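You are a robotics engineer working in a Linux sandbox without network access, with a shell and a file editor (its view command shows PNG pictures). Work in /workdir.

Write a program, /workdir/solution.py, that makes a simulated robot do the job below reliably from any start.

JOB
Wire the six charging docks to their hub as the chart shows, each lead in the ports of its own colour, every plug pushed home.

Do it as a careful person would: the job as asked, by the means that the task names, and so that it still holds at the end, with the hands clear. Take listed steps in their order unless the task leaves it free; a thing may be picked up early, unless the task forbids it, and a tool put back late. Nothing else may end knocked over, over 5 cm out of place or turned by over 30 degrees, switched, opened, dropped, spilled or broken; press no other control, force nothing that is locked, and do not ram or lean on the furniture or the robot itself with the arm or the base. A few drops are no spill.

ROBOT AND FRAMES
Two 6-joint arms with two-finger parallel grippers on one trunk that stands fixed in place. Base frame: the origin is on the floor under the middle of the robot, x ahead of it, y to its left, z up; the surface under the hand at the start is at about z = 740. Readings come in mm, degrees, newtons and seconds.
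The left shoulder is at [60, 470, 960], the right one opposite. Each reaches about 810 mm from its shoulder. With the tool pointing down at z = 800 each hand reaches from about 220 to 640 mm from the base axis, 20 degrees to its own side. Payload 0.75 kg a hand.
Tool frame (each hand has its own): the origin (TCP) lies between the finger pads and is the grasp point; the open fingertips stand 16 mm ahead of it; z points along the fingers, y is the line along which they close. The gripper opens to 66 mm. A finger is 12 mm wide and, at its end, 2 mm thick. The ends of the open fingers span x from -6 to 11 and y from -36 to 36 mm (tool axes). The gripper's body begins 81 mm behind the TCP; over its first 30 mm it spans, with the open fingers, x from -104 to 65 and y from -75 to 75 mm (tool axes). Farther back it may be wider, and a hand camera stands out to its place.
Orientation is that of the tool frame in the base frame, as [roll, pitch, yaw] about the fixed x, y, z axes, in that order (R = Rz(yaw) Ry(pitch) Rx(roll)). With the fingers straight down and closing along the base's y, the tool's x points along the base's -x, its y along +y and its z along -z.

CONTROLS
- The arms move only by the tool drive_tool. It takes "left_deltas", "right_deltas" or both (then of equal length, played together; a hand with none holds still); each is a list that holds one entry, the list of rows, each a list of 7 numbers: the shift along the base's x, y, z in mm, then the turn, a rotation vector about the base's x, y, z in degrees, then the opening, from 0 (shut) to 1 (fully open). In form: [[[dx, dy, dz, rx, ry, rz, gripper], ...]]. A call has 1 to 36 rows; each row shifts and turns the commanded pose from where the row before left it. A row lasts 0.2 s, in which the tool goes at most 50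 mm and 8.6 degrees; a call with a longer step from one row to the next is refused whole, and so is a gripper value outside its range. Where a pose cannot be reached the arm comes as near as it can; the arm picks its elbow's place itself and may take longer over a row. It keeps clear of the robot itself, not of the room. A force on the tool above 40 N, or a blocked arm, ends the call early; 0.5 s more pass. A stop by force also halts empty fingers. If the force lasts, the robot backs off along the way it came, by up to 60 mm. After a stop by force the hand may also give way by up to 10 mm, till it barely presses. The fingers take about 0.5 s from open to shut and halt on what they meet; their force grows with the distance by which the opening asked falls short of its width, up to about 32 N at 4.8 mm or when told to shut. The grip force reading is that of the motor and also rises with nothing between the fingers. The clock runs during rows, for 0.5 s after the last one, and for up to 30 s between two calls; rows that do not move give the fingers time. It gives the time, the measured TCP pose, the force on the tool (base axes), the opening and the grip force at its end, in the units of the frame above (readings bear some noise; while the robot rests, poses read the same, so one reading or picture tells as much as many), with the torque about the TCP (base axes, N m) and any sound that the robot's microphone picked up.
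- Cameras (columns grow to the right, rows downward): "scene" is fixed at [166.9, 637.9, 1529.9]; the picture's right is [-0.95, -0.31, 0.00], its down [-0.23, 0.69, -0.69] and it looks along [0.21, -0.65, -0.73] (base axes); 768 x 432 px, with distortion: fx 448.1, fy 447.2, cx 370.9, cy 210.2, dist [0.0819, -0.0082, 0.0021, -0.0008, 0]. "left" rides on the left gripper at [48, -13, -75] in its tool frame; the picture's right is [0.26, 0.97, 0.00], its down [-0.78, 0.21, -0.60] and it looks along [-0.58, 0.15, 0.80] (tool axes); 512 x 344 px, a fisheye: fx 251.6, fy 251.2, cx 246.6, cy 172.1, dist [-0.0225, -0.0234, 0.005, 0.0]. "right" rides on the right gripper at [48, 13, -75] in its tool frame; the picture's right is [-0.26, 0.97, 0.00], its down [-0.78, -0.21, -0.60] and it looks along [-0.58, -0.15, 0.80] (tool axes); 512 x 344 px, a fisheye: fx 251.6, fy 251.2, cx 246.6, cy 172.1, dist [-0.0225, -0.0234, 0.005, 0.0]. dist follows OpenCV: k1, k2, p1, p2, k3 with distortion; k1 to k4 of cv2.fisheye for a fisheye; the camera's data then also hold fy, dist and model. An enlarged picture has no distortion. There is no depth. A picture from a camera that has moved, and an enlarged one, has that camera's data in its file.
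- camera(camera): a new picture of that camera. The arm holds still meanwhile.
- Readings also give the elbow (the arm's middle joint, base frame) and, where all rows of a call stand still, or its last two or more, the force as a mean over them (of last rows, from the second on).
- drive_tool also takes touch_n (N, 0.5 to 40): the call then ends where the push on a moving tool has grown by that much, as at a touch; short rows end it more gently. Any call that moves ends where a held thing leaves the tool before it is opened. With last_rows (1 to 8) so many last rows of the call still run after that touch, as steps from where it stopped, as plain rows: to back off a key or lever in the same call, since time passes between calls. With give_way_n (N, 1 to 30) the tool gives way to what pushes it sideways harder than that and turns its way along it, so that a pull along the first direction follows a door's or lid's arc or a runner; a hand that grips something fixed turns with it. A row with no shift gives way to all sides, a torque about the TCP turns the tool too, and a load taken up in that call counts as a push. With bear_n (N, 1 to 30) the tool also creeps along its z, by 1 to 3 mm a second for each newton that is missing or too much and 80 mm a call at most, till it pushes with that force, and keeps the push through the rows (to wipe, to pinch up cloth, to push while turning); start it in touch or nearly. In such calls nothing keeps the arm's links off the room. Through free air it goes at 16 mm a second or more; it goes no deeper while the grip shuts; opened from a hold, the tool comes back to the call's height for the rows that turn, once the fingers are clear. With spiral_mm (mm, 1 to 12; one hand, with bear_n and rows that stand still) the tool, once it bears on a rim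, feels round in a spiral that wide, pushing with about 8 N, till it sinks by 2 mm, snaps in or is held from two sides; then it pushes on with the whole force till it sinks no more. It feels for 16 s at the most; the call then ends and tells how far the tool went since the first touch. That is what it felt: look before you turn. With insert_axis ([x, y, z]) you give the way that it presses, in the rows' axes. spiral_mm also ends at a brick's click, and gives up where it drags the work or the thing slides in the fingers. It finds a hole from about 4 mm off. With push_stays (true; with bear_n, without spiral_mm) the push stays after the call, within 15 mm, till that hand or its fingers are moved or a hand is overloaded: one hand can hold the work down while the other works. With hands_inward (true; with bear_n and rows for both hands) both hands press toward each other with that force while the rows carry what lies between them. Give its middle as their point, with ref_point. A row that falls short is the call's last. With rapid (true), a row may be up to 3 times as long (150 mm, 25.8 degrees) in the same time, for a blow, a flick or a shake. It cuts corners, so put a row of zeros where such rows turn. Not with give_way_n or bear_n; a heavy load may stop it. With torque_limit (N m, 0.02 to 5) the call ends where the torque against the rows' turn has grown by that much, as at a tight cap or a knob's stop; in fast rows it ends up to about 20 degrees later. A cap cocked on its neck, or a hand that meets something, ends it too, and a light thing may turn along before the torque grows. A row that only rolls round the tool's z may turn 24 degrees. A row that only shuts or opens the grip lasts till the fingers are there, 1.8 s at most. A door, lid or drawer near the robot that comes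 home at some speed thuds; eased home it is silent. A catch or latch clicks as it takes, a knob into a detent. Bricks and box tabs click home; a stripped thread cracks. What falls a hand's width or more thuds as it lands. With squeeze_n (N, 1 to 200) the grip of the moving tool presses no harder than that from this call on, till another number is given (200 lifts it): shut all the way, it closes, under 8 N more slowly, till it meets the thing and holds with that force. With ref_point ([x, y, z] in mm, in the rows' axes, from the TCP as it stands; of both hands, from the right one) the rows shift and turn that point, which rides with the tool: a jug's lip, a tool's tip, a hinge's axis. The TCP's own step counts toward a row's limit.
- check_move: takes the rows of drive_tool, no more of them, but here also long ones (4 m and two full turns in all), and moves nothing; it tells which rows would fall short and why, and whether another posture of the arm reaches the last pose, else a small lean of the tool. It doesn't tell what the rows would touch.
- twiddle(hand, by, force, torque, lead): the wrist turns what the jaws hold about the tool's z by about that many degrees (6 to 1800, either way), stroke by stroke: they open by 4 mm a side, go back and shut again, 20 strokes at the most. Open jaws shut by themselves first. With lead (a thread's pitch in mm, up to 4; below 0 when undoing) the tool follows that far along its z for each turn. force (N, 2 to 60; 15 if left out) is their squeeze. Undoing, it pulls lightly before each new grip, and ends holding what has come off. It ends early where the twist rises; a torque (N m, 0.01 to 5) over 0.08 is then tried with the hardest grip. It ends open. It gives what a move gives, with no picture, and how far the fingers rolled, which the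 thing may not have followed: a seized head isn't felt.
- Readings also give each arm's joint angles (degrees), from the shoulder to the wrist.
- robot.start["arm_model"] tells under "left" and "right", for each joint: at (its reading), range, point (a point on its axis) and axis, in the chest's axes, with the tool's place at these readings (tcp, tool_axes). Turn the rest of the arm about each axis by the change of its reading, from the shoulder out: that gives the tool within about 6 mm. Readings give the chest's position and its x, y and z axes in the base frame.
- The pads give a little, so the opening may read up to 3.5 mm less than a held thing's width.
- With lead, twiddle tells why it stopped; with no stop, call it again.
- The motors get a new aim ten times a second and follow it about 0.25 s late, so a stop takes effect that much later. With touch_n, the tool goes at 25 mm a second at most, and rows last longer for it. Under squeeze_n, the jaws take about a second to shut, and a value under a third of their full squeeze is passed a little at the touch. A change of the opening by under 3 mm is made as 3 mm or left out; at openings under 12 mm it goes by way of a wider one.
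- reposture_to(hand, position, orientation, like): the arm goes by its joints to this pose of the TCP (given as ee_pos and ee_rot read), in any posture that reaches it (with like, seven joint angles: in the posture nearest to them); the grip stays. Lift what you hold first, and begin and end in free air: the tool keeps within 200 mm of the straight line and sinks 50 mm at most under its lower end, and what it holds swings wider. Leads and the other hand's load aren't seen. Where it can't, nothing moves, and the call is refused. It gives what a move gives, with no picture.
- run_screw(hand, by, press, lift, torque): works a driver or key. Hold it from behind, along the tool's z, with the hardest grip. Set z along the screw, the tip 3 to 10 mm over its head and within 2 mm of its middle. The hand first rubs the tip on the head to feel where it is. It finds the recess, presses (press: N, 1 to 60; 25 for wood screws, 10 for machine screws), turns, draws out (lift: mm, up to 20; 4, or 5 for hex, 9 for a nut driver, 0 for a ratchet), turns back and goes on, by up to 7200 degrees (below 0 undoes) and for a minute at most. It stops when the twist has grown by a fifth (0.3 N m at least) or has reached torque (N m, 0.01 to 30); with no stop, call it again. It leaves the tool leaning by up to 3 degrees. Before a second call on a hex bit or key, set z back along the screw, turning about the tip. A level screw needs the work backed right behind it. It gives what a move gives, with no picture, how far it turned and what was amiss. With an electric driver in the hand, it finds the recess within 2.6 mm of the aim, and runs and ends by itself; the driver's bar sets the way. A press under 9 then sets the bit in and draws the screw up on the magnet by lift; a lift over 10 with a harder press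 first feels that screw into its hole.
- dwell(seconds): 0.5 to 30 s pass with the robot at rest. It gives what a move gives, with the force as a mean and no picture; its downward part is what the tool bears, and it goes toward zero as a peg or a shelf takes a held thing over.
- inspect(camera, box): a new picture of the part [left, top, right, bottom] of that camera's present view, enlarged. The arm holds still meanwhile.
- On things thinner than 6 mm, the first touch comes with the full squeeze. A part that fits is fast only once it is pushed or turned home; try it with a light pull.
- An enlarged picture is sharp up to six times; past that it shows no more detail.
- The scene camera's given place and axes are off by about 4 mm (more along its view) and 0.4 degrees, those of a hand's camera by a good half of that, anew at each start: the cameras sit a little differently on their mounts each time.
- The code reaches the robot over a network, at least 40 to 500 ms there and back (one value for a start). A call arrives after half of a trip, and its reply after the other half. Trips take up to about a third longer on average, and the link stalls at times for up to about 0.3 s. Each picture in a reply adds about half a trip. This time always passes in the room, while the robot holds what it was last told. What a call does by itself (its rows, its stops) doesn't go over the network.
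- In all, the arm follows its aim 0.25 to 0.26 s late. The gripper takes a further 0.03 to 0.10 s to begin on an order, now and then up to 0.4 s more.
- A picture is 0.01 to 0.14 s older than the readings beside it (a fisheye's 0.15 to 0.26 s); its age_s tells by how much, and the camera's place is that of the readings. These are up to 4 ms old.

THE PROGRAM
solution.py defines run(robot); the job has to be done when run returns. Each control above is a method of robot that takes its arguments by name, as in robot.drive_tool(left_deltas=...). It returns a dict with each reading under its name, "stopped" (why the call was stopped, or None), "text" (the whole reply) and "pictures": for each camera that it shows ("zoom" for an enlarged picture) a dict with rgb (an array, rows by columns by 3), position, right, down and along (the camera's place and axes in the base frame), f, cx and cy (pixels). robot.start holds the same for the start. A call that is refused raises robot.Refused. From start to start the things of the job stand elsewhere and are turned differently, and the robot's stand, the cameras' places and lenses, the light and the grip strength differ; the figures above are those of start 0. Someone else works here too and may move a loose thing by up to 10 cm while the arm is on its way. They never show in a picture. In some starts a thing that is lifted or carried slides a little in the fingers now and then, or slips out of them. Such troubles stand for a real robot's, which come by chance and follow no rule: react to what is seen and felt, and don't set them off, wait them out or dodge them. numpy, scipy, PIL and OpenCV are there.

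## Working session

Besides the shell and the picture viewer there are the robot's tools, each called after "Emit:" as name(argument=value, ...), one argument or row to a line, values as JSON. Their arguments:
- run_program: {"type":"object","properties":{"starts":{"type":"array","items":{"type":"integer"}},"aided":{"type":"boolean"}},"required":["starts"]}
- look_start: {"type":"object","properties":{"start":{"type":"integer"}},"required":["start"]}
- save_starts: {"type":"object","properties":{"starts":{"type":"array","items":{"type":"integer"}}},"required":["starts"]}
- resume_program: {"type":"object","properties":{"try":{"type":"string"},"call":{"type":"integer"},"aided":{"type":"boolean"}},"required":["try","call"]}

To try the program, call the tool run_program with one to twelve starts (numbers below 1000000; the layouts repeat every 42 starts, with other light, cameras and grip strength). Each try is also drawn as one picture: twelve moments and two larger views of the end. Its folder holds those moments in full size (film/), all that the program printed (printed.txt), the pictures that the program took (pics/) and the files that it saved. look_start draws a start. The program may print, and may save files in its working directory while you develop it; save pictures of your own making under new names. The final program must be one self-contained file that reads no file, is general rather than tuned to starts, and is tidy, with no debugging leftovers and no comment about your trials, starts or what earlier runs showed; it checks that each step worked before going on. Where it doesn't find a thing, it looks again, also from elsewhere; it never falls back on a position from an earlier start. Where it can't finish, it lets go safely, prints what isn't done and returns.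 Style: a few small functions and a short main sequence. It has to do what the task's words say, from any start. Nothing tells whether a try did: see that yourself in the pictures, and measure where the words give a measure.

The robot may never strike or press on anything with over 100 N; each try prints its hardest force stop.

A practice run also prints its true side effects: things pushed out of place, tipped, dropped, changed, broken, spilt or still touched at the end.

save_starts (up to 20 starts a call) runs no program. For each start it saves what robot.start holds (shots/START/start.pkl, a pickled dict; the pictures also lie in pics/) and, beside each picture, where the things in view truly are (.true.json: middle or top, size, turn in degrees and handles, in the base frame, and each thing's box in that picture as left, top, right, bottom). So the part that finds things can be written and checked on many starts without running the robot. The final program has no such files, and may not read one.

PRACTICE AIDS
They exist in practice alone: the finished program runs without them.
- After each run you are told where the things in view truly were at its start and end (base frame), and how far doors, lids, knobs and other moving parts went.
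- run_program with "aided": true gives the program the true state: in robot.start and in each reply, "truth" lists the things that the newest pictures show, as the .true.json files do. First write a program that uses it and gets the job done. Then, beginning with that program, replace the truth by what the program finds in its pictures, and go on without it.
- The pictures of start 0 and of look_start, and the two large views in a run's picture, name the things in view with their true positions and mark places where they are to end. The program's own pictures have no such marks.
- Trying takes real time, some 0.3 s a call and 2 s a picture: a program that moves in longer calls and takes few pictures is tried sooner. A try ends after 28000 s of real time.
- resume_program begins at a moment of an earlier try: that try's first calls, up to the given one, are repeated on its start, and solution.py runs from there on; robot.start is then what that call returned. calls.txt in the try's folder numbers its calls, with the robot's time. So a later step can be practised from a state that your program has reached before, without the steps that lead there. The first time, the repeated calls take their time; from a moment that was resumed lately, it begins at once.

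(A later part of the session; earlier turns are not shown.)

```bash
cd /workdir && cat parts/30_shapes.py parts/35_plan.py
```

```text
# ---------------------------------------------------------------- the things (mm)
# Frames have x into the port and z up; a port's origin is on its face, a plug's in the middle of its body.

TABLE, PORT_HEIGHT, PITCH = 740.0, 30.0, 36.0
NOSE, PLUG_HEIGHT = 15.0, 12.0
CORD_LENGTH, CORD_STEP = 360.0, 4.0
SEAT = pose([-NOSE, 0, 0])
PLUG_WIDTH = {"flat": 17.0, "round": 13.0}
ROUNDING = {"flat": 2.0, "round": 4.0}


def plate(width, height, radius, centre=(0, 0, 0)):
    """Rim of a rounded rectangle across x."""
    a = np.radians(np.arange(3.75, 360, 7.5))
    ring = np.c_[0 * a, np.cos(a), np.sin(a)]
    return centre + ring * radius + np.sign(ring) * [0, width / 2 - radius, height / 2 - radius]


def plug_shapes(colour, kind):
    width, r = PLUG_WIDTH[kind], ROUNDING[kind]
    body = [plate(width - 2 * (r - s), PLUG_HEIGHT - 2 * (r - s), s, (x, 0, 0))
            for a in np.radians(np.linspace(0, 89, 7)) for s, d in [(r * np.cos(a), r - r * np.sin(a))]
            for x in (NOSE - d, d - NOSE)]
    sleeve = [plate(8.4, 8.4, 4.2, (-NOSE, 0, 0)), plate(5.6, 5.6, 2.8, (-NOSE - 10, 0, 0))]
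    return [(colour, np.concatenate(body), 1), (colour, np.concatenate(sleeve), 1)]


def port_shapes(colour, kind, y=0.0):
    """The patch round a port, the mark on top of its housing, and the port's own rim."""
    if kind == "flat":
        patch, mark, hole = plate(28.2, 30.2, 2), plate(28.3, 25.2, 2)[:, ::-1] + [17.9, 0, 26.4], plate(13.7, 6, 0.1)
    else:
        patch, mark, hole = plate(24, 24, 12), plate(56, 12.1, 2)[:, ::-1] + [10.7, 0, 16.15], plate(7.2, 7.2, 3.6)
    return [(colour, patch + [0, y, 0], 1), (colour, mark + [0, y, 0], 1), (colour, hole + [0, y, 0], -1)]


HUB_Y = {colour: (2.5 - i) * PITCH for i, colour in enumerate(COLOURS)}
HUB = [shape for colour, y in HUB_Y.items() for shape in port_shapes(colour, "flat", y)[:2]]


# ---------------------------------------------------------------- getting about

STAND_EDGE, STAND_TOP = 176.0, 910.0
STATION = [(0.0, 26.0), (62.0, 175.0)]  # front and top of the housings and of the devices, in the hub's frame
STATION_END = 385.0


def hand(position, yaw=0.0, tilt=0.0):
    """Tool pose with the fingers down, tilted to point ahead, and the camera behind them."""
    return pose(position, euler("ZY", [yaw, -tilt]) @ np.diag([-1.0, 1, -1]))


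def finger(opening, side):
    """Corners of one finger in the tool's frame, from its tip up."""
    levels = ((16, -6, 6, 2), (-35, -25, 14, 22), (-60, -35, 24, 29))
    return np.array([[(x, side * (opening / 2 + y), z) for x in ends for y in (0, thick)] for z, *ends, thick in levels])


def hand_points(opening):
    """Points on the outside of the gripper, in the tool's frame."""
    body = np.array([(-35, 76, -80), (15, 76, -80), (-35, 76, -110), (-116, 30, -118), (-97, 30, -92),
                     (62, 22, -85), (52, 22, -72), (35, 35, -150), (-35, 35, -150), (35, 35, -200)])
    fingers = [np.linspace(*finger(opening, side)[:2], 6).reshape(-1, 3) for side in (1, -1)]
    return np.r_[body, body * [1, -1, 1], *fingers, finger(opening, 1)[2], finger(opening, -1)[2]]


class Bench:
    """The two arms and what is known of the workplace."""

    def __init__(self, robot):
        self.arms = [Arm(robot, side) for side in ("left", "right")]
        self.hub = pose([420, -60, TABLE + PORT_HEIGHT])
        self.ports, self.last_seen = {}, {}    # by (colour, kind) of plug
        self.tries, self.pushed = [], []       # where plugs were reached for; which were pushed at their ports
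        self.latched, self.home = set(), {}    # which were heard to snap in; the gaps of those seen home
        self.on_edge, self.rolls = set(), 0    # flat plugs felt to stand on an edge; how often one was rolled
        self.at_work, self.overview = None, None

    def clear(self, arm, q, opening, margin=3.0, plugs=()):
        """Whether the gripper is clear of the station, the table, the robot's stand and these seated plugs."""
        local = hand_points(opening)
        points, body = carry(arm.forward(q), local), local[:, 2] < -50
        x, y, z = carry(inv(self.hub), points).T
        station = any(((abs(y) < STATION_END + margin) & (x > front - margin) & (z < top + margin)).any()
                      for front, top in STATION)
        for key in plugs:
            station |= (abs(carry(inv(self.ports[key]), points) + [22, 0, 10]) < [26, 14, 20]).all(axis=1).any()
        x, _, z = np.minimum(carry(arm.command(q), local), points + 6).T
        stand = ((x < STAND_EDGE + 14 * body) & (z < STAND_TOP)).any()
        return not station and not stand and points[body, 2].min() > TABLE + 14

    def posture(self, arm, poses, opening, wrist=10.0, plugs=()):
        """Joint angles at the first pose from which the arm can go straight on to the others, or None."""
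        for first in sorted(arm.postures(poses[0]), key=lambda q: abs(q[3]) + 40 * (q[4] < 0)):
            qs = [arm.solve(T, first) for T in poses]
            if all((q > arm.limits[0]).all() and (q < arm.limits[1]).all() and 16 < q[2] - arm.zero[2] < 166
                   and wrist <= q[4] * np.sign(first[4]) < 110 and abs(q - first).max() < 50
                   and self.clear(arm, q, opening, plugs=plugs) for q in qs):
                return first
        return None

    def swing(self, arm, q):
        """Swing to a posture, by way of a higher one if the direct way isn't clear."""
        start = arm.joints()
        middle, width = (start + q) / 2, max(arm.opening, 20)
        lowest = min(arm.tool()[2, 3], arm.forward(q)[2, 3], TABLE + 70) - 5
        for lift in (0, 40, 80, 130, 200):
            via = arm.solve(shifted(arm.forward(middle), [np.clip(330 - arm.forward(middle)[0, 3], -lift / 3, lift / 3), 0, lift]), middle)
            way = np.r_[np.linspace(start, via, 10)[2:], np.linspace(via, q, 10)[1:-2]]
            if all(self.clear(arm, p, width, 10) and arm.forward(p)[2, 3] > lowest for p in way):
                break
        log("swing", arm.side, lift, q)  # DBG
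        if lift:
            arm.swing(via)
        arm.swing(q)

    def travel(self, arm, q):
        """Take this arm to a posture, with the other one out of its way."""
        if self.at_work not in (None, arm):
            self.park(self.at_work)
        self.at_work = arm
        self.swing(arm, q)

    def park(self, arm):
        self.swing(arm, self.posture(arm, [hand([320, 480 * arm.sign, 1020], 0, -10)], MAX_OPENING))
        self.at_work = None

    def visit(self, poses, arms=None):
        """Take an open hand to the first of the poses that an arm can reach; gives that arm, or None."""
        for T in poses:
            for arm in arms or sorted(self.arms, key=lambda arm: -arm.sign * T[1, 3] - 60 * (arm is self.at_work)):
                q = self.posture(arm, [T], MAX_OPENING, 0)
                if q is not None:
                    self.travel(arm, q)
                    if arm.opening < MAX_OPENING:
                        arm.grip(MAX_OPENING)
                    return arm
        return None
```

```bash
cd /workdir && cat parts/40_find.py
```

```text
# ---------------------------------------------------------------- finding things


def find_hub(bench, arm):
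    """A picture from high up that shows the hub, and the hub's pose in the camera's frame."""
    for y, tilt in ((80, 35), (200, 30), (0, 35), (80, 20)):
        if bench.visit([hand([310, y * arm.sign, 1000], 0, tilt)], [arm]):
            view = arm.look()
            starts = [inv(view.pose) @ pose([520, 0, TABLE + PORT_HEIGHT + z], turn([0, 0, yaw]))
                      for yaw in range(-12, 13, 4) for z in (-15, 15)]
            _, T = max((search(view, HUB, T, grid(7, 160, 300, 0), 4) for T in starts), key=lambda r: r[0])
            T, match = fit(view, HUB, T, [20, 20, 20, 5, 5, 5], (6, 4, 3, 2, 1, 1))
            if match.mean() > 0.45:
                return view, T
    raise Lost("the hub was not found")


def adjust(sights, hub):
    """Find the arms' joint errors, their cameras' mounts and the hub's pose that explain all sights of the hub."""
    arms = list(sights)

    def unpack(x):
        return pose([*x[:2], TABLE + PORT_HEIGHT], turn([0, 0, x[2]])), zip(arms, x[3:].reshape(-1, 2, 6))

    def misses(x):
        (hub, parts), out = unpack(x), []
        for arm, (error, mount) in parts:
            out += [error / [1, 1, 1, 4, 4, 4], mount / [1.5, 1.5, 1.5, 0.3, 0.3, 0.3]]
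            for q, T in sights[arm]:
                seen = arm.forward(q + error) @ nudged(arm.read_mount, mount) @ T
                out.append(step_between(hub, seen) / [1, 1, 1, 0.4, 0.4, 0.4])
        return np.concatenate(out)

    found = least_squares(misses, np.r_[hub[:2, 3], np.zeros(1 + 12 * len(arms))], loss="soft_l1", f_scale=2, max_nfev=30)
    hub, parts = unpack(found.x)
    for arm, (error, mount) in parts:
        arm.error, arm.mount = error, nudged(arm.read_mount, mount)
    log("adjust", found.x, np.sqrt(np.mean(found.fun ** 2)))  # DBG
    return hub


def calibrate(bench):
    """Look at the hub with both hands from several sides, to place it and to correct the arms' readings."""
    sights = {}
    for arm in bench.arms:
        view, T = find_hub(bench, arm)
        sights[arm] = [(view.joints, T)]
        bench.hub = adjust(sights, view.pose @ T)
        for x, y, z, yaw, tilt in ((-130, 0, 130, 0, 40), (-110, 70, 70, -25, 25), (-110, -50, 70, 25, 25),
                                   (-100, 0, 65, 0, 25), (-60, 0, 150, 0, 10)):
            spot = bench.hub @ hand([x, y * arm.sign, z], yaw * arm.sign, tilt)
            if bench.visit([shifted(spot, [-k, k * arm.sign, 0]) for k in range(0, 150, 15)], [arm]):
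                view = arm.look(bench.hub[:3, 3], 230)
                _, T = search(view, HUB, inv(view.pose) @ bench.hub, grid(3, 15, 15, 9), 3)
                T, match = fit(view, HUB, T, [10, 10, 10, 3, 3, 3], (4, 2, 1, 0.5, 0.5))
                if match.mean() > 0.3:
                    sights[arm].append((view.joints, T))
                    bench.hub = adjust(sights, bench.hub)
    bench.ports.update({(colour, "flat"): bench.hub @ pose([0, y, 0]) for colour, y in HUB_Y.items()})


def find_docks(bench):
    """Find each dock's port by its coloured marks, on either side of the hub."""
    for y in (-250, 250, -190, 190, -330, 330):
        missing = [colour for colour in COLOURS if (colour, "round") not in bench.ports]
        arm = missing and bench.visit([bench.hub @ hand([-120, y, 150], 0, 35)])
        if not arm:
            continue
        wide = arm.look()
        for colour in missing:
            shapes, row = port_shapes(colour, "round"), bench.hub @ pose([0, 290 * np.sign(y), 0])
            score, T = search(wide, shapes[:2], inv(wide.pose) @ row, grid(3, 30, 160, 6), 2.5)
            if score > 0.5:
                view = arm.look(carry(wide.pose, T[:3, 3]), 100)
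                _, T = search(view, shapes[:2], inv(view.pose) @ wide.pose @ T, grid(2, 10, 12, 4), 2)
                T, match = fit(view, shapes, T, [5, 5, 5, 1, 1, 2], (3, 2, 1, 0.5, 0.5))
                log("dock", colour, round(score, 2), step_between(bench.hub, view.pose @ T)[:3], match)  # DBG
                if match[0] > 0.6:
                    bench.ports[colour, "round"] = pose((view.pose @ T)[:3, 3], bench.hub[:3, :3])


def on_table(view, mask, x, y):
    """The values of a picture's mask at these places on the table."""
    places = np.dstack([x, y, np.full_like(x, TABLE + PLUG_HEIGHT / 2)])
    return sample(mask, view.pixels(carry(inv(view.pose), places)))


def other_leads(view, colour):
    return sum(view.mask(other) for other in COLOURS if other != colour)


def clutter(view, mask, plug, xs, ys):
    """How much of an area, given in a plug's frame, a mask takes up."""
    x, y, _ = carry(plug, np.dstack(np.meshgrid(xs, ys, [0]))).T
    return on_table(view, mask, x, y).mean()


def overlaid(view, key, plug):
    """Whether another lead lies on top of a plug."""
    top = grid(0.5, 11, PLUG_WIDTH[key[1]] / 2 - 2, 0) + [-1, 0, 4]
    return sample(other_leads(view, key[0]), view.pixels(carry(inv(view.pose) @ plug, top))[None]).mean() > 0.07


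def trace_cord(view, colour, plug):
    """Level frames, CORD_STEP apart, along the cord behind a plug as far as it shows."""
    mask, places = view.mask(colour) + 0.25 * other_leads(view, colour), [plug @ pose([-NOSE - 8, 0, 0])]
    while len(places) < 40:
        ways = [(places[-1] @ pose(rotation=turn([0, 0, bend])), 1 - abs(bend) / 300) for bend in range(-72, 73, 6)]
        scores = [weight * clutter(view, mask, way, np.arange(-12, -1), [-1, 0, 1]) for way, weight in ways]
        if max(scores) < 0.12:
            break
        places.append(ways[np.argmax(scores)][0] @ pose([-CORD_STEP, 0, 0]))
    return places


def at_height(view, point, z):
    """The point at height z on the line of sight through this one."""
    eye = view.pose[:3, 3]
    return eye + (point - eye) * (z - eye[2]) / (point[2] - eye[2])


def blots(bench, colour):
    """Places on the free table where the overview shows this colour thicker than a cord."""
    view, (x, y) = bench.overview, np.meshgrid(np.arange(150, 780, 1.5), np.arange(-850, 850, 1.5))
    own, others = [(on_table(view, mask, x, y) > 0.5).astype(np.uint8)
                   for mask in (view.mask(colour), other_leads(view, colour))]
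    own |= others & cv2.morphologyEx(own, cv2.MORPH_CLOSE, np.ones((5, 5)))
    count, _, stats, middles = cv2.connectedComponentsWithStats(
        (cv2.distanceTransform(own, cv2.DIST_L2, 5) > 3).astype(np.uint8))
    places = [np.r_[middles[i] * 1.5 + [150, -850], TABLE + PLUG_HEIGHT / 2]
              for i in range(1, count) if 3 < stats[i, cv2.CC_STAT_AREA] < 600]
    return [p for p in places for x, y, _ in [carry(inv(bench.hub), p)] if x < (-5 if abs(y) < STATION_END else 150)]


def free_outline(view, T, points, owner):
    """The parts of a plug's outline where body, sleeve and cord don't run into each other."""
    pixels, margin = view.pixels(carry(T, points)), 0.3 * view.scale(T[:3, 3])
    body = np.r_[points[owner == 0], plate(8, 8, 4, (-NOSE, 0, 0))]
    tail = np.r_[points[owner == 1], plate(4, 4, 2, (-NOSE - 13, 0, 0))]
    end = (points[:, 0] < -NOSE - 9.9) & (abs(points[:, 1]) < 1.8)
    return ~np.where(owner == 0, covered(view, carry(T, tail), pixels, margin),
                     covered(view, carry(T, body), pixels, margin) | end)


def likeness(view, shapes, T):
    """How well a plug's colour ends at its outline, where no other lead lies over it."""
    colour = shapes[0][0]
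    (body, body_out), (sleeve, sleeve_out) = [outline(view, T, points) for _, points, _ in shapes]
    points, owner = np.r_[body, sleeve], np.repeat([0, 1], [len(body), len(sleeve)])
    pixels = view.pixels(carry(T, points))[None]
    out = np.r_[body_out, sleeve_out] * max(0.9 * view.scale(T[:3, 3]), 2)
    ends = (sample(view.mask(colour), pixels - out) - sample(view.mask(colour), pixels + out))[0]
    free = free_outline(view, T, points, owner) * (1 + owner)
    bare = free * (sample(other_leads(view, colour), pixels - out)[0] < 0.3)
    return (ends * bare).sum() / max(bare.sum(), 0.7 * free.sum())


def refit_lying(view, colour, kind, plug, reach):
    """Match and pose of a plug that lies within reach mm of this pose."""
    shapes = plug_shapes(colour, kind)
    _, T = search(view, shapes, inv(view.pose) @ plug, grid(2, reach, reach, 0) @ plug[:3, :3], 1.5)
    T, _ = fit(view, shapes, T, [3, 3, 3, 12, 5, 5], (3, 2, 1, 1, 0.5), free_outline)
    return likeness(view, shapes, T), view.pose @ T


def fit_lying(view, colour, kinds, middle, leeway):
    """Match, kind and pose of a plug that lies on the table about here.

    A flat plug that stands on its edge looks much like a round one, and is favoured by the leeway.
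    """
    results = []
    for kind, roll, bonus in (("round", 0, 0), ("flat", 0, 0), ("flat", 90, leeway), ("flat", 30, -0.1), ("flat", -30, -0.1)):
        if kind in kinds and not (abs(roll) == 30 and max(r[0] for r in results) > 0.85):
            shapes, shifts = plug_shapes(colour, kind), grid(2, 12, 12, 0) @ turn([roll, 0, 0])
            starts = [pose(middle + [0, 0, 2.5 * bool(roll)], euler("ZX", [yaw, roll])) for yaw in range(0, 360, 12)]
            _, T = max((search(view, shapes, inv(view.pose) @ T, shifts, 1.5) for T in starts), key=lambda r: r[0])
            for half_turn in (np.eye(4), pose(rotation=euler("XZX", [-roll, 180, roll]))):
                match, plug = refit_lying(view, colour, kind, view.pose @ T @ half_turn, 8)
                results.append((match + bonus, kind, plug))
    best = max(results, key=lambda r: r[0])
    log("lying", colour, best[1], np.array([m for m, k, _ in results]), best[2][:3, 3], rpy(best[2]))  # DBG
    return best


def look_down(bench, spot, height=270.0):
    """Take an overview of the table from as nearly above this spot as a hand can get."""
    shifts = sorted(((back, aside) for back in (-30, 20, 80, 150, 220, 300) for aside in range(-180, 181, 60)),
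                    key=lambda s: np.hypot(s[0] - 20, s[1]))
    eyes = [hand([spot[0] - back, spot[1] + aside, TABLE + height], 0, np.degrees(np.arctan2(back, height)) - 18)
            for back, aside in shifts]
    bench.visit([eye @ pose([-48, 0, 75]) for eye in eyes])
    TAG[0] = "wide"  # DBG
    bench.overview = bench.at_work.look()


def examine(bench, colour, kinds, middle, leeway):
    """Look closely, from above, at a blot; gives the match, kind and pose of the plug there, and the picture."""
    if norm(middle[:2] - bench.overview.pose[:2, 3] - [20, 0]) > 90:
        look_down(bench, middle)
        middle = min(blots(bench, colour) + [middle], key=lambda m: norm(m - middle) or 40)
    TAG[0] = "blot"  # DBG
    view = bench.at_work.look(middle, 90)
    return *fit_lying(view, colour, kinds, middle, leeway), view


def mate_of(key):
    return key[0], "round" if key[1] == "flat" else "flat"


def find_plug(bench, key):
    """Pose of a loose plug and a close picture of it; the table is searched from where it was last seen outward."""
    (colour, kind), port, mate = key, bench.ports[key], mate_of(key)
    guess = bench.last_seen.get(key, carry(port, [-140, 0.3 * (port[1, 3] - bench.hub[1, 3]), 0]))
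    taken = carry(bench.ports[mate], [-NOSE, 0, 0]) if mate in bench.pushed else np.zeros(3)
    spots = [(x, y) for y in range(-640, 641, 160) for x in (270, 470)]
    kinds, tried, doubtful = [kind] if mate in bench.home else PLUG_WIDTH, [], []
    for spot in [guess, *sorted(spots, key=lambda s: norm(guess[:2] - s))]:
        look_down(bench, spot)
        found = [m for m in blots(bench, colour) if norm(at_height(bench.overview, m, taken[2]) - taken) > 24]
        for middle in sorted(found, key=lambda m: norm(m - guess)):
            looks = sum(norm(middle - m) < 25 for m in tried)
            if looks < 3:
                tried.append(middle)
                match, seen, plug, view = examine(bench, colour, kinds, middle, 0.035 * looks - 0.02)
                if match > 0.45 and abs(plug[2, 3] - TABLE - 8) < 10:
                    bench.last_seen[colour, seen] = plug[:3, 3]
                    if seen == kind:
                        if match > 0.68 or any(norm(plug[:3, 3] - p[:3, 3]) < 5 and plug[:3, 0] @ p[:3, 0] > 0.97
                                               for p in doubtful):
                            return plug, view
                        doubtful.append(plug)
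    raise Lost("it was not found")
```

```bash
cd /workdir && cat parts/50_work.py
```

```text
# ---------------------------------------------------------------- taking a plug and laying it down

HOVER = 55.0
ALOFT = 125.0  # above all cords
NEAR_STAND = 240.0
CORD_OPENING = 18.0
TILTS = (25, 30, 20, 35, 40, 45)
ROLLS = {"flat": (0,), "round": (0, -15, 15, -22, 22)}  # about the port's axis, to keep the wrist bent
HOLDS = (-1, -5, -9, 3)  # places along a plug to take it by


class Loose(NamedTuple):
    """A plug on the table, with how much lies beside each of its HOLDS and how often it was tried there."""
    key: tuple
    pose: np.ndarray
    crowded: np.ndarray
    tries: int


class Grip(NamedTuple):
    """How the hand stands to a lying plug: three angles, the place along it, and the fingertips' height."""
    tilt: float
    lean: float = 0
    twist: float = 0
    along: float = HOLDS[0]
    rise: float = 0

    def tool(self, opening=28.0):
        """The tool's pose in the plug's frame."""
        R = euler("ZX", [self.twist, self.lean]) @ hand((0, 0, 0), 0, self.tilt)[:3, :3]
        tips = np.r_[finger(opening, 1)[0], finger(opening, -1)[0]] - [0, 0, 12]
        return pose([self.along, 0, self.rise - PLUG_HEIGHT / 2 - (tips @ R[2]).min()], R) @ pose([0, 0, -12])


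def raised(T, height=HOVER):
    return shifted(T, [0, 0, height])


def levelled(plug):
    """The frame in which a plug is gripped: level, and half a plug's height above the table."""
    return pose([*plug[:2, 3], TABLE + PLUG_HEIGHT / 2], turn([0, 0, np.degrees(np.arctan2(plug[1, 0], plug[0, 0]))]))


def roll_of(plug):
    """How far a plug is rolled off its broad side."""
    return (np.degrees(np.arctan2(plug[2, 1], plug[2, 2])) + 90) % 180 - 90


def seated(port, roll):
    return port @ SEAT @ pose(rotation=turn([roll, 0, 0]))


def way_in(bench, key, roll, tool):
    """Tool poses for plugging in: beside the port's axis, on it, home, and lifted off."""
    port = bench.ports[key]
    aside = 32 * np.sign(bench.ports.get(mate_of(key), bench.hub)[1, 3] - port[1, 3])
    return [seated(port @ pose(shift), roll) @ tool for shift in ([-55, aside, 18], [-38, 0, 0], [0, 0, 0], [-10, 0, 55])]


def entries(bench, key):
    """Arms, tilts and rolls with which a plug can be put into its port, even if it sits askew; the best first."""
    def rolls(arm, tilt):
        for roll in ROLLS[key[1]]:
            poses, askew = [way_in(bench, key, roll, Grip(t).tool()) for t in (tilt, tilt - 3.5)]
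            if bench.posture(arm, poses, 20, 13) is not None and bench.posture(arm, askew[1:3], 0, 5) is not None:
                yield roll

    found = [(arm, tilt, next(rolls(arm, tilt), None)) for tilt in TILTS for arm in bench.arms]
    found = [entry for entry in found if entry[2] is not None]
    if not found:
        raise Lost("no hand reaches its port")
    return found


def reach_down(bench, arm, goal, plugs=()):
    """The posture above a tool pose on the table, or None if the arm can't get down there."""
    return bench.posture(arm, [raised(goal), goal], 30, plugs=plugs)


def crowding(view, key, plug):
    """How much of the fingers' room beside each of a plug's HOLDS is taken up by leads."""
    sides = np.outer([1, -1], PLUG_WIDTH[key[1]] / 2 + np.arange(-2, 8))
    return np.array([clutter(view, other_leads(view, key[0]), plug, x + np.arange(-9, 10), sides)
                     + clutter(view, view.mask(key[0]), plug, x + np.arange(-9, 10), sides[:, 6:]) / 2 for x in HOLDS])


def any_grips(along, rise, leans):
    """Grips that do for moving a thing on the table, the least awkward first."""
    grips = [Grip(tilt, lean, twist + back, along, rise) for tilt in (20, 10, 0, 32) for back in (0, 180)
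             for lean in leans for twist in (0, 15, -15, 30, -30)]
    return sorted(grips, key=lambda g: abs(g.tilt - 20) / 4 + abs(g.lean) + abs((g.twist + 90) % 180 - 90) * 0.7 + g.twist / 60)


def choose_grip(bench, loose):
    """Arm, posture and grip to take a plug with, and the roll to plug it in at (None if the grip won't do for that).

    Each earlier try at this place leads to another choice. The fingertips stay above what lies beside the plug.
    """
    level, roll = levelled(loose.pose), roll_of(loose.pose) * (loose.key[1] == "flat")
    best = np.argmin(loose.crowded + 0.006 * np.roll(np.arange(len(HOLDS)), loose.tries) ** 2)
    along, rise = HOLDS[best], 3.5 * (loose.crowded[best] > 0.04)
    usual = np.clip((roll + 45) % 90 - 45, -24, 24) * 0.8 * (abs(roll) > 6)
    direct = [] if abs(roll) > 45 else entries(bench, loose.key)
    options = [(arm, Grip(tilt, usual + lean, 0, along, rise), turned) for steep in (False, True)
               for leans in ((0,), (6, -6), (12, -12), (17, -17))
               for arm, tilt, turned in direct if (tilt > direct[0][1] + 6) == steep for lean in leans]
    options += [(arm, grip, None) for grip in any_grips(along, rise, (0, 8, -8, 15, -15, 22, -22)) for arm in bench.arms]
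    fits = ((arm, reach_down(bench, arm, level @ grip.tool(), bench.home), grip, turned) for arm, grip, turned in options)
    return next(islice((choice for choice in fits if choice[1] is not None), loose.tries, None), None)


def pinch(arm, goal, widest, grip=Grip(0)):
    """Go down to the goal, where the fingertips feel for the table unless the grip is a raised one, and shut them."""
    depth, opening = np.median(arm.pad_depths or [0]), arm.opening
    arm.move(raised(goal, 15), speed=5)
    for below in (0,) if grip.rise else (-1, 1.5, 3.5):
        arm.move(raised(goal, depth - below), speed=5, free=False)
        if arm.get("ft_force")[2] > 6:
            break
    show(arm, goal, "down")  # DBG
    above = arm.tool()[2, 3] - goal[2, 3]
    if arm.pad_depths and above > depth + 6.5:
        raise Setback("the fingers came down on something")
    if abs(grip.lean) < 10 and not grip.rise:
        arm.pad_depths.append(min(above, depth + 3))
    if arm.get("ft_force")[2] > 13:
        arm.move(arm.tool(), free=False)
    arm.grip(0)
    show(arm, goal, "shut")  # DBG
    if not holds(arm) or arm.get("grip_width") > widest:
        arm.grip(opening)
        raise Setback("the fingers missed it or caught something else")


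def pick(arm, key, plug, grip):
    """Take a plug off the table from above it; gives its expected pose in the hand camera's frame."""
    side, width = np.median(arm.pad_sides or [0]), PLUG_WIDTH[key[1]]
    arm.opening = width + (10 if arm.pad_sides else 18) + 12 * abs(np.sin(np.radians(grip.twist)))
    tool = grip.tool(arm.opening) @ pose([0, -side, 0])
    arm.move(raised(levelled(plug) @ tool, 38))
    TAG[0] = "hover"  # DBG
    view = arm.look(plug[:3, 3], 75)
    match, seen = refit_lying(view, *key, plug, 12)
    log("hover", round(match, 2), step_between(plug, seen))  # DBG
    if match < 0.45 or seen[:3, 0] @ plug[:3, 0] < 0.96:
        raise Setback("it doesn't lie as it was seen")
    above = (seen[2, 3] - TABLE - PLUG_HEIGHT / 2) / 2
    seen[:3, 3] = at_height(view, seen[:3, 3], seen[2, 3] - above)
    goal = raised(levelled(seen) @ tool, above)
    pinch(arm, goal, width + (1 if grip.rise else 4.5), grip)
    x, _, z = carry(inv(arm.tool()), seen[:3, 3])
    held = pose([x, side, z], inv(grip._replace(lean=0, twist=180 * (grip.twist > 90)).tool())[:3, :3])
    arm.move(shifted(goal, [0, 0, 12] - 15 * levelled(plug)[:3, 0]), raised(goal), speed=10)
    TAG[0] = "lifted"  # DBG
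    if overlaid(arm.look(carry(arm.tool(), held[:3, 3]), 60), key, arm.tool() @ held):
        release(arm, goal)
        raise Setback("another cord came up with it")
    return inv(arm.mount) @ held


def holds(arm):
    return arm.opening == 0 and arm.get("grip_width") > 0.25


def slack(bench, key, point):
    """How much of a plug's cord is to spare if it reaches from its other, seated plug to this point."""
    mate = mate_of(key)
    return CORD_LENGTH - norm(point - carry(bench.ports[mate], [-40, 0, 0])) if mate in bench.home else np.inf


def bare_places(bench, key, yaws):
    """Places on the table for a plug, those with the fewest leads on them and nearest its port first."""
    port, view = bench.ports[key], bench.overview
    bare = 1 - other_leads(view, key[0]) - np.float32(0.1) * (view.hsv[..., 2] < 0.08)

    def cost(place):
        crowded = 1 - clutter(view, bare, place, np.arange(-30, 27, 3), np.arange(-22, 23, 3))
        taut = max(60 - slack(bench, key, place[:3, 3]), 0)
        return norm(place[:3, 3] - port[:3, 3]) + 2000 * crowded + 40 * abs(place[1, 0]) + 10 * taut

    places = [port @ pose([ahead, aside, PLUG_HEIGHT / 2 - PORT_HEIGHT], turn([0, 0, yaw]))
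              for yaw in yaws for ahead in range(-105, -215, -25) for aside in range(-180, 181, 30)]
    return sorted((place for place in places if place[0, 3] > NEAR_STAND + 30), key=cost)


def lay_down(bench, arm, key, grip):
    """Lay the held plug on a bare spot, if possible one from which it can be plugged in."""
    direct, places = entries(bench, key)[:3], bare_places(bench, key, (0, 45, -45, 90, -90))
    tool = grip._replace(lean=0, twist=180 * (grip.twist > 90)).tool(18)
    for strict, place in product((True, False), places):
        q = reach_down(bench, arm, place @ tool, bench.home)
        if q is not None and not (strict and all(reach_down(bench, other, place @ Grip(tilt).tool(), bench.home) is None
                                                 for other, tilt, _ in direct)):
            log("lay down", carry(inv(bench.ports[key]), place[:3, 3]), rpy(place), strict)  # DBG
            bench.travel(arm, q)
            bench.last_seen[key] = place[:3, 3]
            return release(arm, place @ tool)
    raise Setback("there is no place to lay it down")


def release(arm, goal):
    """Lower the hand to the goal, let go and rise again."""
    arm.move(raised(goal, np.median(arm.pad_depths or [0]) + 2), speed=8, free=False)
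    arm.grip(30)
    arm.move(goal @ pose([0, 0, -22]), raised(goal), speed=10)


def drag_ends(bench, loose, spots, hold, behind):
    """Cost, plug's spot and fingers' end of each drag from this place on a cord, the cheapest first."""
    view, start, ends = bench.overview, levelled(loose.pose)[:3, 3], []
    others, back = other_leads(view, loose.key[0]), hold - start
    for rank, spot in enumerate(spot for spot in spots if norm(spot - start) > 60):
        way = (spot - start) / norm(spot - start)
        end = spot + back + (way * behind - back) * ramp(behind, 40, 120)
        x, y, _ = (np.linspace(hold, end, 40)[:, None] + grid(4, 12, 12, 0)).T
        crossed = on_table(view, others, x, y).mean() * norm(end - hold)
        if slack(bench, loose.key, end) > behind:
            ends.append((2 * rank + 80 * (way @ back < 0.3 * norm(back)) + 40 * crossed, spot, end))
    return sorted(ends, key=lambda end: end[0])


def drags(bench, loose):
    """Ways to slide a plug to a bare spot by its cord, the best first: arm, posture, both tool poses and the spot."""
    view, colour, plug = bench.overview, loose.key[0], levelled(loose.pose)
    spots, choices = [place[:3, 3] for place in bare_places(bench, loose.key, [turn_of(inv(bench.hub) @ plug)[2]])[:40]], []
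    for i, place in list(enumerate(trace_cord(view, colour, plug)))[4::2]:
        ends = drag_ends(bench, loose, spots, place[:3, 3], CORD_STEP * i + NOSE + 8)
        hidden = 1 - clutter(view, view.mask(colour), place, np.arange(-6, 7), [0])
        crowded = clutter(view, other_leads(view, colour), place, np.arange(-15, 16), np.arange(-18, 19))
        if ends:
            choices.append((CORD_STEP * i + 200 * hidden + 2000 * crowded + ends[0][0], place, ends))
    for cost, place, ends in sorted(choices, key=lambda choice: choice[0])[loose.tries % 3:]:
        for grip, arm in product(any_grips(0, 0, (0, 7, -7)), bench.arms):
            goal = place @ grip.tool(CORD_OPENING) @ pose([0, -np.median(arm.pad_sides or [0]), 0])
            if reach_down(bench, arm, goal, bench.home) is None:
                continue
            for more, spot, end in ends:
                far = shifted(goal, end - place[:3, 3])
                q = bench.posture(arm, [raised(goal), goal, raised(far, 5), raised(goal, ALOFT)], 30, plugs=bench.home)
                if q is not None:
                    log("DRAW", loose.key, arm.side, round(cost), round(ends[0][0]), round(more), np.array(grip), place[:3, 3], spot, end)  # DBG
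                    yield arm, q, goal, far, spot


def draw_out(bench, loose):
    """Take a hemmed-in plug's cord where that lies free, and slide the plug out; False if no hand can.

    The hand stays low, since a cord keeps the kink that a dangling plug gives it,
    and leaves back over its way, so that any cord it has pushed goes slack and drops off.
    """
    for arm, q, goal, far, spot in drags(bench, loose):
        bench.travel(arm, q)
        arm.grip(CORD_OPENING)
        TAG[0] = "cord"; arm.look()  # DBG
        pinch(arm, goal, 4.5)
        bench.last_seen[loose.key], lift = spot, np.median(arm.pad_depths or [0]) + 10
        arm.move(raised(goal, lift), raised(far, lift), speed=7, free=False)
        show(arm, far, "drawn"); arm.look()  # DBG
        arm.grip(CORD_OPENING)
        arm.move(raised(far, lift + 18), raised(goal, ALOFT), speed=10, free=False)
        return True
    return False


def roll_over(bench, loose):
    """Take a flat plug that stands on its edge by the sleeve, and roll it over, either way in turn; False if no hand can."""
    leans = np.linspace(-36, 42, 8) * (-1) ** bench.rolls
    for tilt, twist, arm in product((20, 10, 30), (0, 180), bench.arms):
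        aside = pose([0, -np.median(arm.pad_sides or [0]), 0])
        upright = Grip(tilt, 0, twist, -NOSE - 10, 4)
        way = [levelled(loose.pose) @ upright._replace(lean=lean, rise=4 * (1 - abs(lean) / 42)).tool(14) @ aside for lean in leans]
        q = bench.posture(arm, [raised(way[4]), raised(way[0]), *way, raised(way[-1])], 16, 7, bench.home)
        if q is not None:
            log("ROLL", loose.key, arm.side, tilt, twist, leans[0])  # DBG
            bench.rolls += 1
            bench.on_edge.discard(loose.key)
            bench.travel(arm, q)
            arm.opening = 15
            arm.move(raised(way[0], 35))
            pinch(arm, way[0], 9, upright._replace(lean=leans[0], rise=0))
            arm.move(*[raised(T, np.median(arm.pad_depths or [0]) + 1) for T in way[1:]], free=False)
            show(arm, way[-1], "rolled"); arm.look()  # DBG
            arm.grip(14)
            arm.move(way[-1] @ pose([0, 0, -25]), raised(way[4]), speed=8)
            return True
    return False


def rake(bench, loose):
    """With the fingertips, draw a plug toward the middle of the free table; False if no hand can."""
    (x, y, _), way = loose.pose[:3, 3], np.sign((STAND_EDGE + bench.hub[0, 3]) / 2 - loose.pose[0, 3])
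    for beyond in (20, 16, 12, 8, 4, 0, -4):
        corner = [x - way * beyond, y, TABLE + 4 + 0.4 * max(12 - beyond, 0)]
        start = hand(corner, 0, -32 * way) @ pose([6 * way, 0, -16])
        end = shifted(start, [way * (60 + beyond), 0, 0])
        for arm in sorted(bench.arms, key=lambda arm: -arm.sign * y):
            q = bench.posture(arm, [raised(end), raised(start, 25), start, end], 14, 0, bench.home)
            if q is not None:
                log("RAKE", loose.key, arm.side, beyond, loose.pose[:3, 3])  # DBG
                bench.travel(arm, q)
                bench.last_seen[loose.key], arm.opening = loose.pose[:3, 3] + [70 * way, 0, 0], 14
                arm.move(raised(start, 25), speed=10)
                arm.move(start, speed=5, free=False)
                show(arm, start, "rake")  # DBG
                arm.move(end, raised(end), speed=7, free=False)
                return True
    return False


# ---------------------------------------------------------------- plugging in

OFFSETS = ((0, 0), (0, 0), (0, 1.3), (0, -1.3), (1, 0), (-1, 0))  # mm aside and up, from try to try
PUSHES = ((0, 0), (8, 0), (6, 0), (5, 0), (4, 0), (2, 1.5), (2, -1.5), (2, 1), (2, -1))  # N more, and mm up
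FLUSH = 0.8


def between_fingers(view, T, points, owner):
    """The parts of a held plug's outline that the fingers neither hide nor shade."""
    return free_outline(view, T, points, owner) & ~((abs(points[:, 1]) > 4) & (abs(points[:, 0]) < 12))


def measure_held(arm, key, expected):
    """Pose of the held plug in the hand camera's frame."""
    if not holds(arm):
        raise Setback("it is not in the fingers")
    flat, wider = key[1] == "flat", arm.get("grip_width") - PLUG_WIDTH[key[1]] + 1.1
    TAG[0] = "held"  # DBG
    view, shapes = arm.look(carry(arm.tool() @ arm.mount @ expected, [-3, 0, 0]), 60), plug_shapes(*key)
    roll, results = 45 * (wider > 2.5 and not flat), []
    for pitch in (0, -10, 10, -22, 22):
        start, guess = [expected @ pose(rotation=euler("YX", [p, roll])) for p in (pitch, 0)]
        shifts = grid(1, 6, 2 if arm.pad_sides else 6, 3) @ turn([roll, 0, 0])
        T, match = fit(view, shapes, guess, [3, 3, 3, 2 if flat else 10, 8, 1 + roll / 8], seen=between_fingers,
                       start=search(view, shapes, start, shifts, 1.2)[1])
        results.append((match.mean(), T))
        if match.mean() > 0.85:
            break
    match, T = max(results, key=lambda r: r[0])
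    log("held", np.array([m for m, _ in results]), step_between(np.eye(4), inv(expected) @ T), arm.get("grip_width"))  # DBG
    LOG[-1].update(H=T, H0=expected, key=key)  # DBG
    if match < 0.45 or not -1.8 < wider < (1.8 if flat else 5.5):
        raise Setback("it doesn't sit well in the fingers")
    arm.pad_sides.append((arm.mount @ T)[1, 3])
    return T if flat else nudged(T, [0, 0, 0, turn_of(inv(T) @ expected)[0], 0, 0])


def measure_port(view, key, port, seen=None):
    """Pose of a port that is expected about here (None if it doesn't show), and how well its hole shows."""
    shapes = port_shapes(*key)
    _, T = search(view, shapes, inv(view.pose) @ port, grid(1, 6, 7, 5), 1.2)
    T, match = fit(view, shapes, T, [4, 4, 4, 0.6, 0.6, 0.6], seen=seen)
    log("port", step_between(port, view.pose @ T)[:3], match)  # DBG
    LOG[-1].update(T=T, key=key)  # DBG
    return pose((view.pose @ T)[:3, 3], port[:3, :3]) if np.sort(match)[1:].mean() > 0.35 else None, match[2]


def push(bench, arm, key, port, seat):
    """Push the held plug along the port's axis, harder and harder and at last with a wiggle; True once it is in."""
    axis, up = port[:3, 0], port[:3, 2]

    def depth():
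        return (arm.tool()[:3, 3] - seat[:3, 3]) @ axis

    def bear(force, lift=0):
        goal = shifted(seat, axis * np.clip(depth() + 2, -7, 1) + up * lift)
        q = arm.solve(goal, arm.joints())
        way = np.sign(q - arm.solve(shifted(goal, -5 * axis - 4 * lift * up), q))
        step = step_between(arm.aim, arm.command(q + arm.strain(q, port[:3, 3], force * axis), way))
        went = arm.send([stepped(arm.aim, step * min(k / 3, 1)) for k in range(1, 6)])
        log("  push", force, lift, step_between(seat, arm.tool())[:3], arm.get("ft_force"), notes(arm.reading) or "")  # DBG
        return went

    bench.pushed.append(key)
    force, arm.heard_snap = 0, False
    for more, lift in PUSHES:
        force += more * (norm(arm.get("ft_force")) < 32)
        went = bear(force, lift)
        if arm.heard_snap or not went or force > 10 and depth() < -12:
            break
    if arm.heard_snap and went:
        bear(min(force, 21))
    arm.move(arm.tool(), free=False)
    if arm.heard_snap:
        bench.latched.add(key)
    return arm.heard_snap or depth() > -4.5


def let_go(arm, key, port):
    arm.grip(PLUG_WIDTH[key[1]] + 8)
    arm.move(shifted(arm.tool(), port[:3, :3] @ [-10, 0, HOVER]), speed=8)


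def insert(bench, arm, key, expected, roll):
    """Put the held plug into its port and let go of it; a miss is drawn back and tried a little aside."""
    port, half = bench.ports[key], PLUG_WIDTH[key[1]] / 2

    def past_fingers(view, T, points, owner):
        _, y, z = (points @ turn([roll, 0, 0])).T
        return (abs(y * arm.sign - 5.5) < half + 5) & (z > -12.5)

    def way(held):
        poses = way_in(bench, key, roll, inv(arm.mount @ held))
        q = bench.posture(arm, poses, 20, 5)
        if q is None:
            raise Setback("the port is out of reach as the plug sits in the fingers")
        return q, *poses[:2]

    bench.travel(arm, way(expected)[0])
    for dy, dz in OFFSETS:
        held = measure_held(arm, key, expected)
        _, aside, ahead = way(held)
        arm.move(ahead, speed=8)
        TAG[0] = "port"  # DBG
        seen, _ = measure_port(arm.look(carry(port, [0, 0, 3]), 80), key, port, past_fingers)
        if seen is not None:
            seat = seated(seen @ pose([0, dy, dz]), roll) @ inv(arm.mount @ held)
            arm.move(shifted(seat, -24 * port[:3, 0]), speed=5)
            arm.move(shifted(seat, -14 * port[:3, 0]), speed=3)
            log("  from", step_between(seat, arm.tool()))  # DBG
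            if push(bench, arm, key, seen, seat):
                return let_go(arm, key, port)
        arm.move(ahead, aside, speed=6)
    raise Setback("it doesn't go in")


def plug_in_port(view, key, seat, hole):
    """Pose of a plug that sits in a port, straight or askew, or None."""
    shapes, seat = plug_shapes(*key), inv(view.pose) @ seat
    score, plug = search(view, shapes, seat @ pose([-3, 0, 0]), grid(0.5, 5, 1.5, 0), 1.0)
    log("straight", round(score, 2), hole)  # DBG
    if score > 0.22 and hole < 0.4:
        doubt = [5, 1, 0.3, 1 if key[1] == "flat" else 15, 1, 3]
        return view.pose @ fit(view, shapes, seat, doubt, seen=free_outline, start=plug)[0]
    starts = [seat @ inv(SEAT) @ pose(rotation=turn([0, -droop, yaw])) @ SEAT @ pose([-5, 0, 0])
              for yaw in range(-24, 25, 4) for droop in (0, 8, 16)]
    score, plug = max((search(view, shapes, T, grid(1, 4, 2, 0), 1.0) for T in starts), key=lambda r: r[0])
    log("askew", round(score, 2), step_between(seat, plug))  # DBG
    return view.pose @ plug if score > 0.4 and hole < 0.85 else None


def look_at_port(bench, key):
    """Look down on a port; gives its pose, its plug's, and how far that stands off or askew (None if there is none)."""
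    port = bench.ports[key]
    arm, tilt, roll = entries(bench, key)[0]
    bench.visit([way_in(bench, key, roll, Grip(tilt).tool())[3]], [arm])
    TAG[0] = "check"  # DBG
    view = arm.look(carry(port, [-12, 0, 5]), 95)
    seen, hole = measure_port(view, key, port)
    port = port if seen is None else seen
    plug = plug_in_port(view, key, seated(port, roll), hole)
    if plug is None:
        return port, None, None
    x, y, _ = (inv(seated(port, roll)) @ plug)[:3, 3]
    log("home?", step_between(np.eye(4), inv(seated(port, roll)) @ plug))  # DBG
    return port, plug, max(-x, 2 * abs(y) - 1.6)


def press_home(bench, key, port, plug):
    """Take hold of a plug that stands off its port, set it straight and push it home."""
    arm, tilt, roll = entries(bench, key)[0]
    tool, seat = Grip(tilt, along=-3).tool() @ pose([0, -np.median(arm.pad_sides or [0]), 0]), seated(port, roll)
    off = inv(seat) @ plug
    start, arm.opening = seat @ pose(off[:3, 3], turn(turn_of(off) * [0, 0, 1])) @ tool, PLUG_WIDTH[key[1]] + 11
    arm.move(start @ pose([0, 0, -22]), speed=8)
    try:
        arm.move(start, speed=5, free=False)
        arm.grip(0)
        log("PRESS", key, arm.get("grip_width"))  # DBG
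        if arm.get("grip_width") < 9:
            raise Setback("the fingers missed it")
        if abs(off[1, 3]) > 1.5:
            arm.move(seat @ pose([off[0, 3], 0, 0]) @ tool, speed=2, free=False)
        push(bench, arm, key, port, seat @ tool)
    finally:
        let_go(arm, key, port)


# ---------------------------------------------------------------- the job


def take(bench, loose):
    """Take a plug and plug it in, or else lay it where it can be taken better; False if no hand can get at it."""
    choice, key = choose_grip(bench, loose), loose.key
    if choice is None:
        return False
    arm, q, grip, roll = choice
    log("GRIP", key, arm.side, np.array(grip), roll, arm.reading["t"])  # DBG
    bench.travel(arm, q)
    try:
        held = pick(arm, key, loose.pose, grip)
        if roll is not None:
            insert(bench, arm, key, held, roll)
    finally:
        if holds(arm):
            if key[1] == "flat" and 9 < arm.get("grip_width") < 13:
                bench.on_edge.add(key)
            lay_down(bench, arm, key, grip)
    return True


def fetch(bench, key):
    """Find a loose plug and deal with it as its place allows; further tries at one place go other ways."""
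    plug, view = find_plug(bench, key)
    tries = sum(norm(place - plug[:3, 3]) < 12 for place in bench.tries)
    bench.tries.append(plug[:3, 3])
    loose = Loose(key, plug, crowding(view, key, levelled(plug)), tries)
    log("crowded", loose.crowded, overlaid(view, key, levelled(plug)), tries)  # DBG
    if plug[0, 3] < NEAR_STAND:
        ways = rake, rake, take, draw_out
    elif overlaid(view, key, levelled(plug)) or tries and loose.crowded.max() > 0.08:
        ways = draw_out, draw_out, take, rake
    elif key in bench.on_edge:
        ways = roll_over, roll_over, take, draw_out
    else:
        ways = take, take, draw_out, rake
    if not any(way(bench, loose) for way in np.roll(ways, -tries)):
        raise Lost("no hand can get at it where it lies")


def recover(bench):
    """After a setback, set down whatever the working hand still holds, and raise it."""
    arm = bench.at_work
    with suppress(Setback):
        if arm and holds(arm):
            arm.move(raised(arm.tool(), TABLE + 20 - arm.tool()[2, 3]), speed=6, free=False)
    with suppress(Setback):
        if arm and arm.tool()[2, 3] < TABLE + ALOFT:
            arm.grip(max(arm.opening, 24))
            arm.move(raised(arm.tool(), TABLE + ALOFT + 10 - arm.tool()[2, 3]), speed=10)


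def connect(bench, key):
    """Bring one plug home from wherever it is, and see that it is.

    A plug is home if it has snapped in and lies flush, or nearly so after a further push.
    """
    allowed, presses = max(bench.home.pop(key, 0) + 0.6, FLUSH), 0
    for _ in range(14):
        try:
            port, plug, gap = look_at_port(bench, key) if key in bench.pushed else (None, None, None)
            if gap is None:
                bench.latched.discard(key)
                allowed, presses = FLUSH, 0
                fetch(bench, key)
            elif gap > allowed or key not in bench.latched and presses < 4:
                allowed, presses = 2.0, presses + 1
                press_home(bench, key, port, plug)
            else:
                bench.home[key] = gap
                return
        except Setback as setback:
            log("SETBACK", setback)  # DBG
            recover(bench)
            if isinstance(setback, Lost):
                return


def nearest_first(bench):
    """The leads' colours, those next to the ports first, so that no cord is drawn over a loose plug."""
    for colour in COLOURS:
        with suppress(Setback):
            find_plug(bench, (colour, "flat"))
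    return sorted(COLOURS, key=lambda colour: -bench.last_seen.get((colour, "flat"), [0])[0])


def run(robot):
    bench = Bench(robot)
    try:
        for arm in bench.arms:
            bench.park(arm)
        calibrate(bench)
        LOG[0].update(hub=bench.hub, ports=bench.ports)  # DBG
        keys = list(product(nearest_first(bench), PLUG_WIDTH))
        for round_ in range(6):
            pushes, late = len(bench.pushed), round_ > 1
            find_docks(bench)
            for key in filter(bench.ports.__contains__, keys):
                if key[1] == "flat" or mate_of(key) in bench.home or late:
                    connect(bench, key)
                    log("RESULT", key, key in bench.home)  # DBG
            log("PASS")  # DBG
            if len(bench.pushed) == pushes and (len(bench.home) == len(keys) or round_ > 2):
                break
            keys.sort(key=lambda key: (key in bench.home, key[1], bench.ports.get(key, bench.hub)[1, 3]))
        bench.park(bench.at_work)
    except Setback as setback:
        print("Stopped:", setback)
        recover(bench)
    finally:  # DBG
        save()  # DBG
    missing = [f"{colour} {kind}" for colour in COLOURS for kind in PLUG_WIDTH if (colour, kind) not in bench.home]
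    print("Not plugged in: " + ", ".join(missing) if missing else "All twelve plugs are home.")
```

```bash
cd /workdir && cat fake.py e8.py dbg.py lg.py ed.py; ls runs | tail -30
```

```text
import pickle
from solution import *
class R:
    class Refused(Exception): pass
def bench(x=452,y=-150,yaw=0,start=10):
    r=R(); r.start=pickle.load(open(f'/workdir/shots/{start}/start.pkl','rb')); b=Bench(r); b.hub=pose([x,y,770],turn([0,0,yaw]))
    b.ports.update({(c,'flat'):b.hub@pose([0,v,0]) for c,v in HUB_Y.items()})
    b.ports.update({(c,'round'):b.hub@pose([0,v,0]) for c,v in dict(red=176,yellow=261,blue=346,green=-176,purple=-261,orange=-346).items()})
    return b

def truth_of(arm,name):
    r=arm.robot.camera(camera=arm.side); t=r.get('truth'); 
    LOG.append(dict(tag='truth'))
    items=[]
    def walk(x):
        if isinstance(x,dict):
            if name in str(x.get('name','')): items.append(x)
            for k,v in x.items():
                if k==name: items.append(v)
                else: walk(v)
        elif isinstance(x,list): [walk(v) for v in x]
    walk(t); return items[0] if items else None
def dangle(bench, loose):
    for arm, q, goal, far, spot in drags(bench, loose):
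        bench.travel(arm, q); arm.grip(CORD_OPENING); pinch(arm, goal, 4.5)
        bench.last_seen[loose.key] = spot
        arm.move(raised(goal, 70), raised(far, 35), speed=9, free=False)
        release(arm, far)
        return True
def run(robot):
    bench=Bench(robot)
    try:
        for arm in bench.arms: bench.park(arm)
        calibrate(bench); find_docks(bench)
        for colour in ('green','red','blue'):
            key=(colour,'flat'); out=[]
            if colour=='blue': connect(bench,('blue','round'))
            for act in 'LRLRLRRR.':
                try:
                    plug,view=find_plug(bench,key)
                    t=truth_of(bench.at_work,f'flat {colour} plug')
                    z=t and t.get('foot_top_z'); z=z and [int(a-740) for a in z]
                    out.append(f'z{z and z[1]}r{roll_of(plug):.0f}')
                    loose=Loose(key,plug,crowding(view,key,levelled(plug)),0)
                    if act=='R': out.append('R%d'%(bench.rolls%2) if roll_over(bench,loose) else 'none')
                    if act=='L':
                        arm,q,grip,roll=choose_grip(bench,loose); bench.travel(arm,q)
                        pick(arm,key,plug,grip); out.append(f"L{float(arm.get('grip_width')):.0f}")
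                        lay_down(bench,arm,key,grip)
                except Setback as s:
                    out.append('!'+str(s)[:14]); recover(bench)
            print(colour,' '.join(out))
    finally: save()


import pickle, time, glob
np.set_printoptions(precision=2,suppress=True,linewidth=200,legacy='1.25')
LOG=[]; TAG=['']; TXT=[]
def log(*a): TXT.append(f'[{len(LOG)-1}] '+' '.join(str(x) for x in a))
def keep(a,v): LOG.append(dict(tag=TAG[0],cam=a.side,pic={k:x for k,x in v.picture.items() if k!='rgb'},pose=v.pose,mount=a.mount,tool=a.tool(),q=a.joints(),w=float(a.get('grip_width')),t=a.reading['t']))
def show(a,G=None,t=''): log(t,a.reading['t'],'' if G is None else step_between(G,a.tool())[:3],'F',a.get('ft_force'),'w',a.get('grip_width'),a.reading['stopped'] or '',notes(a.reading) or '')
def save():
    pickle.dump(LOG,open('log.pkl','wb')); open('log.txt','w').write('\n'.join(TXT)+'\n')
    print({k:sum(k in t for t in TXT) for k in ('GRIP','  from','SETBACK','STOPPED','PRESS','lay down','RAKE','DRAW','REFUSED','snap')})
def notes(r): return [x for x in r['text'].split('\n') if not x.startswith(('stops so far','left_','right_','t:','chest','left joints','right joints'))]
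def rpy(T): return Rotation.from_matrix(T[:3,:3]).as_euler('xyz',degrees=True)
def load(run):
    run=glob.glob(f'/workdir/runs/{run}')[0]; L=pickle.load(open(run+'/log.pkl','rb'))
    fs=[f for f in sorted(glob.glob(run+'/pics/*.png'),key=lambda f:int(f.split('/')[-1].split('_')[0])) if '/000_' not in f]
    for e,f in zip(L,fs): e['file']=f
    return L
def getview(e):
    v=View(dict(e['pic'],rgb=cv2.imread(e['file'])[...,::-1])); v.pose=e['pose']; return v
import sys,re
run=sys.argv[1]; lo=int(sys.argv[2]) if len(sys.argv)>2 else 0; hi=int(sys.argv[3]) if len(sys.argv)>3 else 9999
pat=sys.argv[4] if len(sys.argv)>4 else r'GRIP|DRAW|SETBACK|RAKE|PRESS|STOPPED|lay down|home\?|RESULT.*False|PASS'
for l in open(f'runs/{run}/log.txt'):
    m=re.match(r'\[(-?\d+)\]',l)
    if m and lo<=int(m.group(1))<=hi and re.search(pat,l):
        l=re.sub(r"[(),']",'',l.rstrip()); l=re.sub(r'(\d\.\d)\d+',r'\1',l); l=re.sub(r' +',' ',l).replace('. ',' ').replace('.]',']').replace('the force on the tool passed its limit','limit').replace('the readings are from after the stop','')
        print(l[:int(sys.argv[5]) if len(sys.argv)>5 else 130])
def sub(path, old, new):
    path='parts/'+path
    s=open(path).read(); assert s.count(old)==1, (path, old, s.count(old)); open(path,'w').write(s.replace(old,new))
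def between(path, a, b, new):
    path='parts/'+path
    s=open(path).read(); i=s.index(a); j=s.index(b,i); open(path,'w').write(s[:i]+new+s[j:])
A,S,H,P,F,W='10_arm.py','20_sight.py','30_shapes.py','35_plan.py','40_find.py','50_work.py'
026_start6
026_start8
027_start8
028_start11
028_start14
028_start22
028_start3
028_start30
028_start35
028_start6
028_start8
029_start0
029_start23
029_start24
029_start26
029_start27
029_start34
029_start37
029_start38
029_start39
029_start6
029_start8
029_start9
030_start24
031_start11
032_start24
033_start14
033_start24
033_start3
033_start31
```

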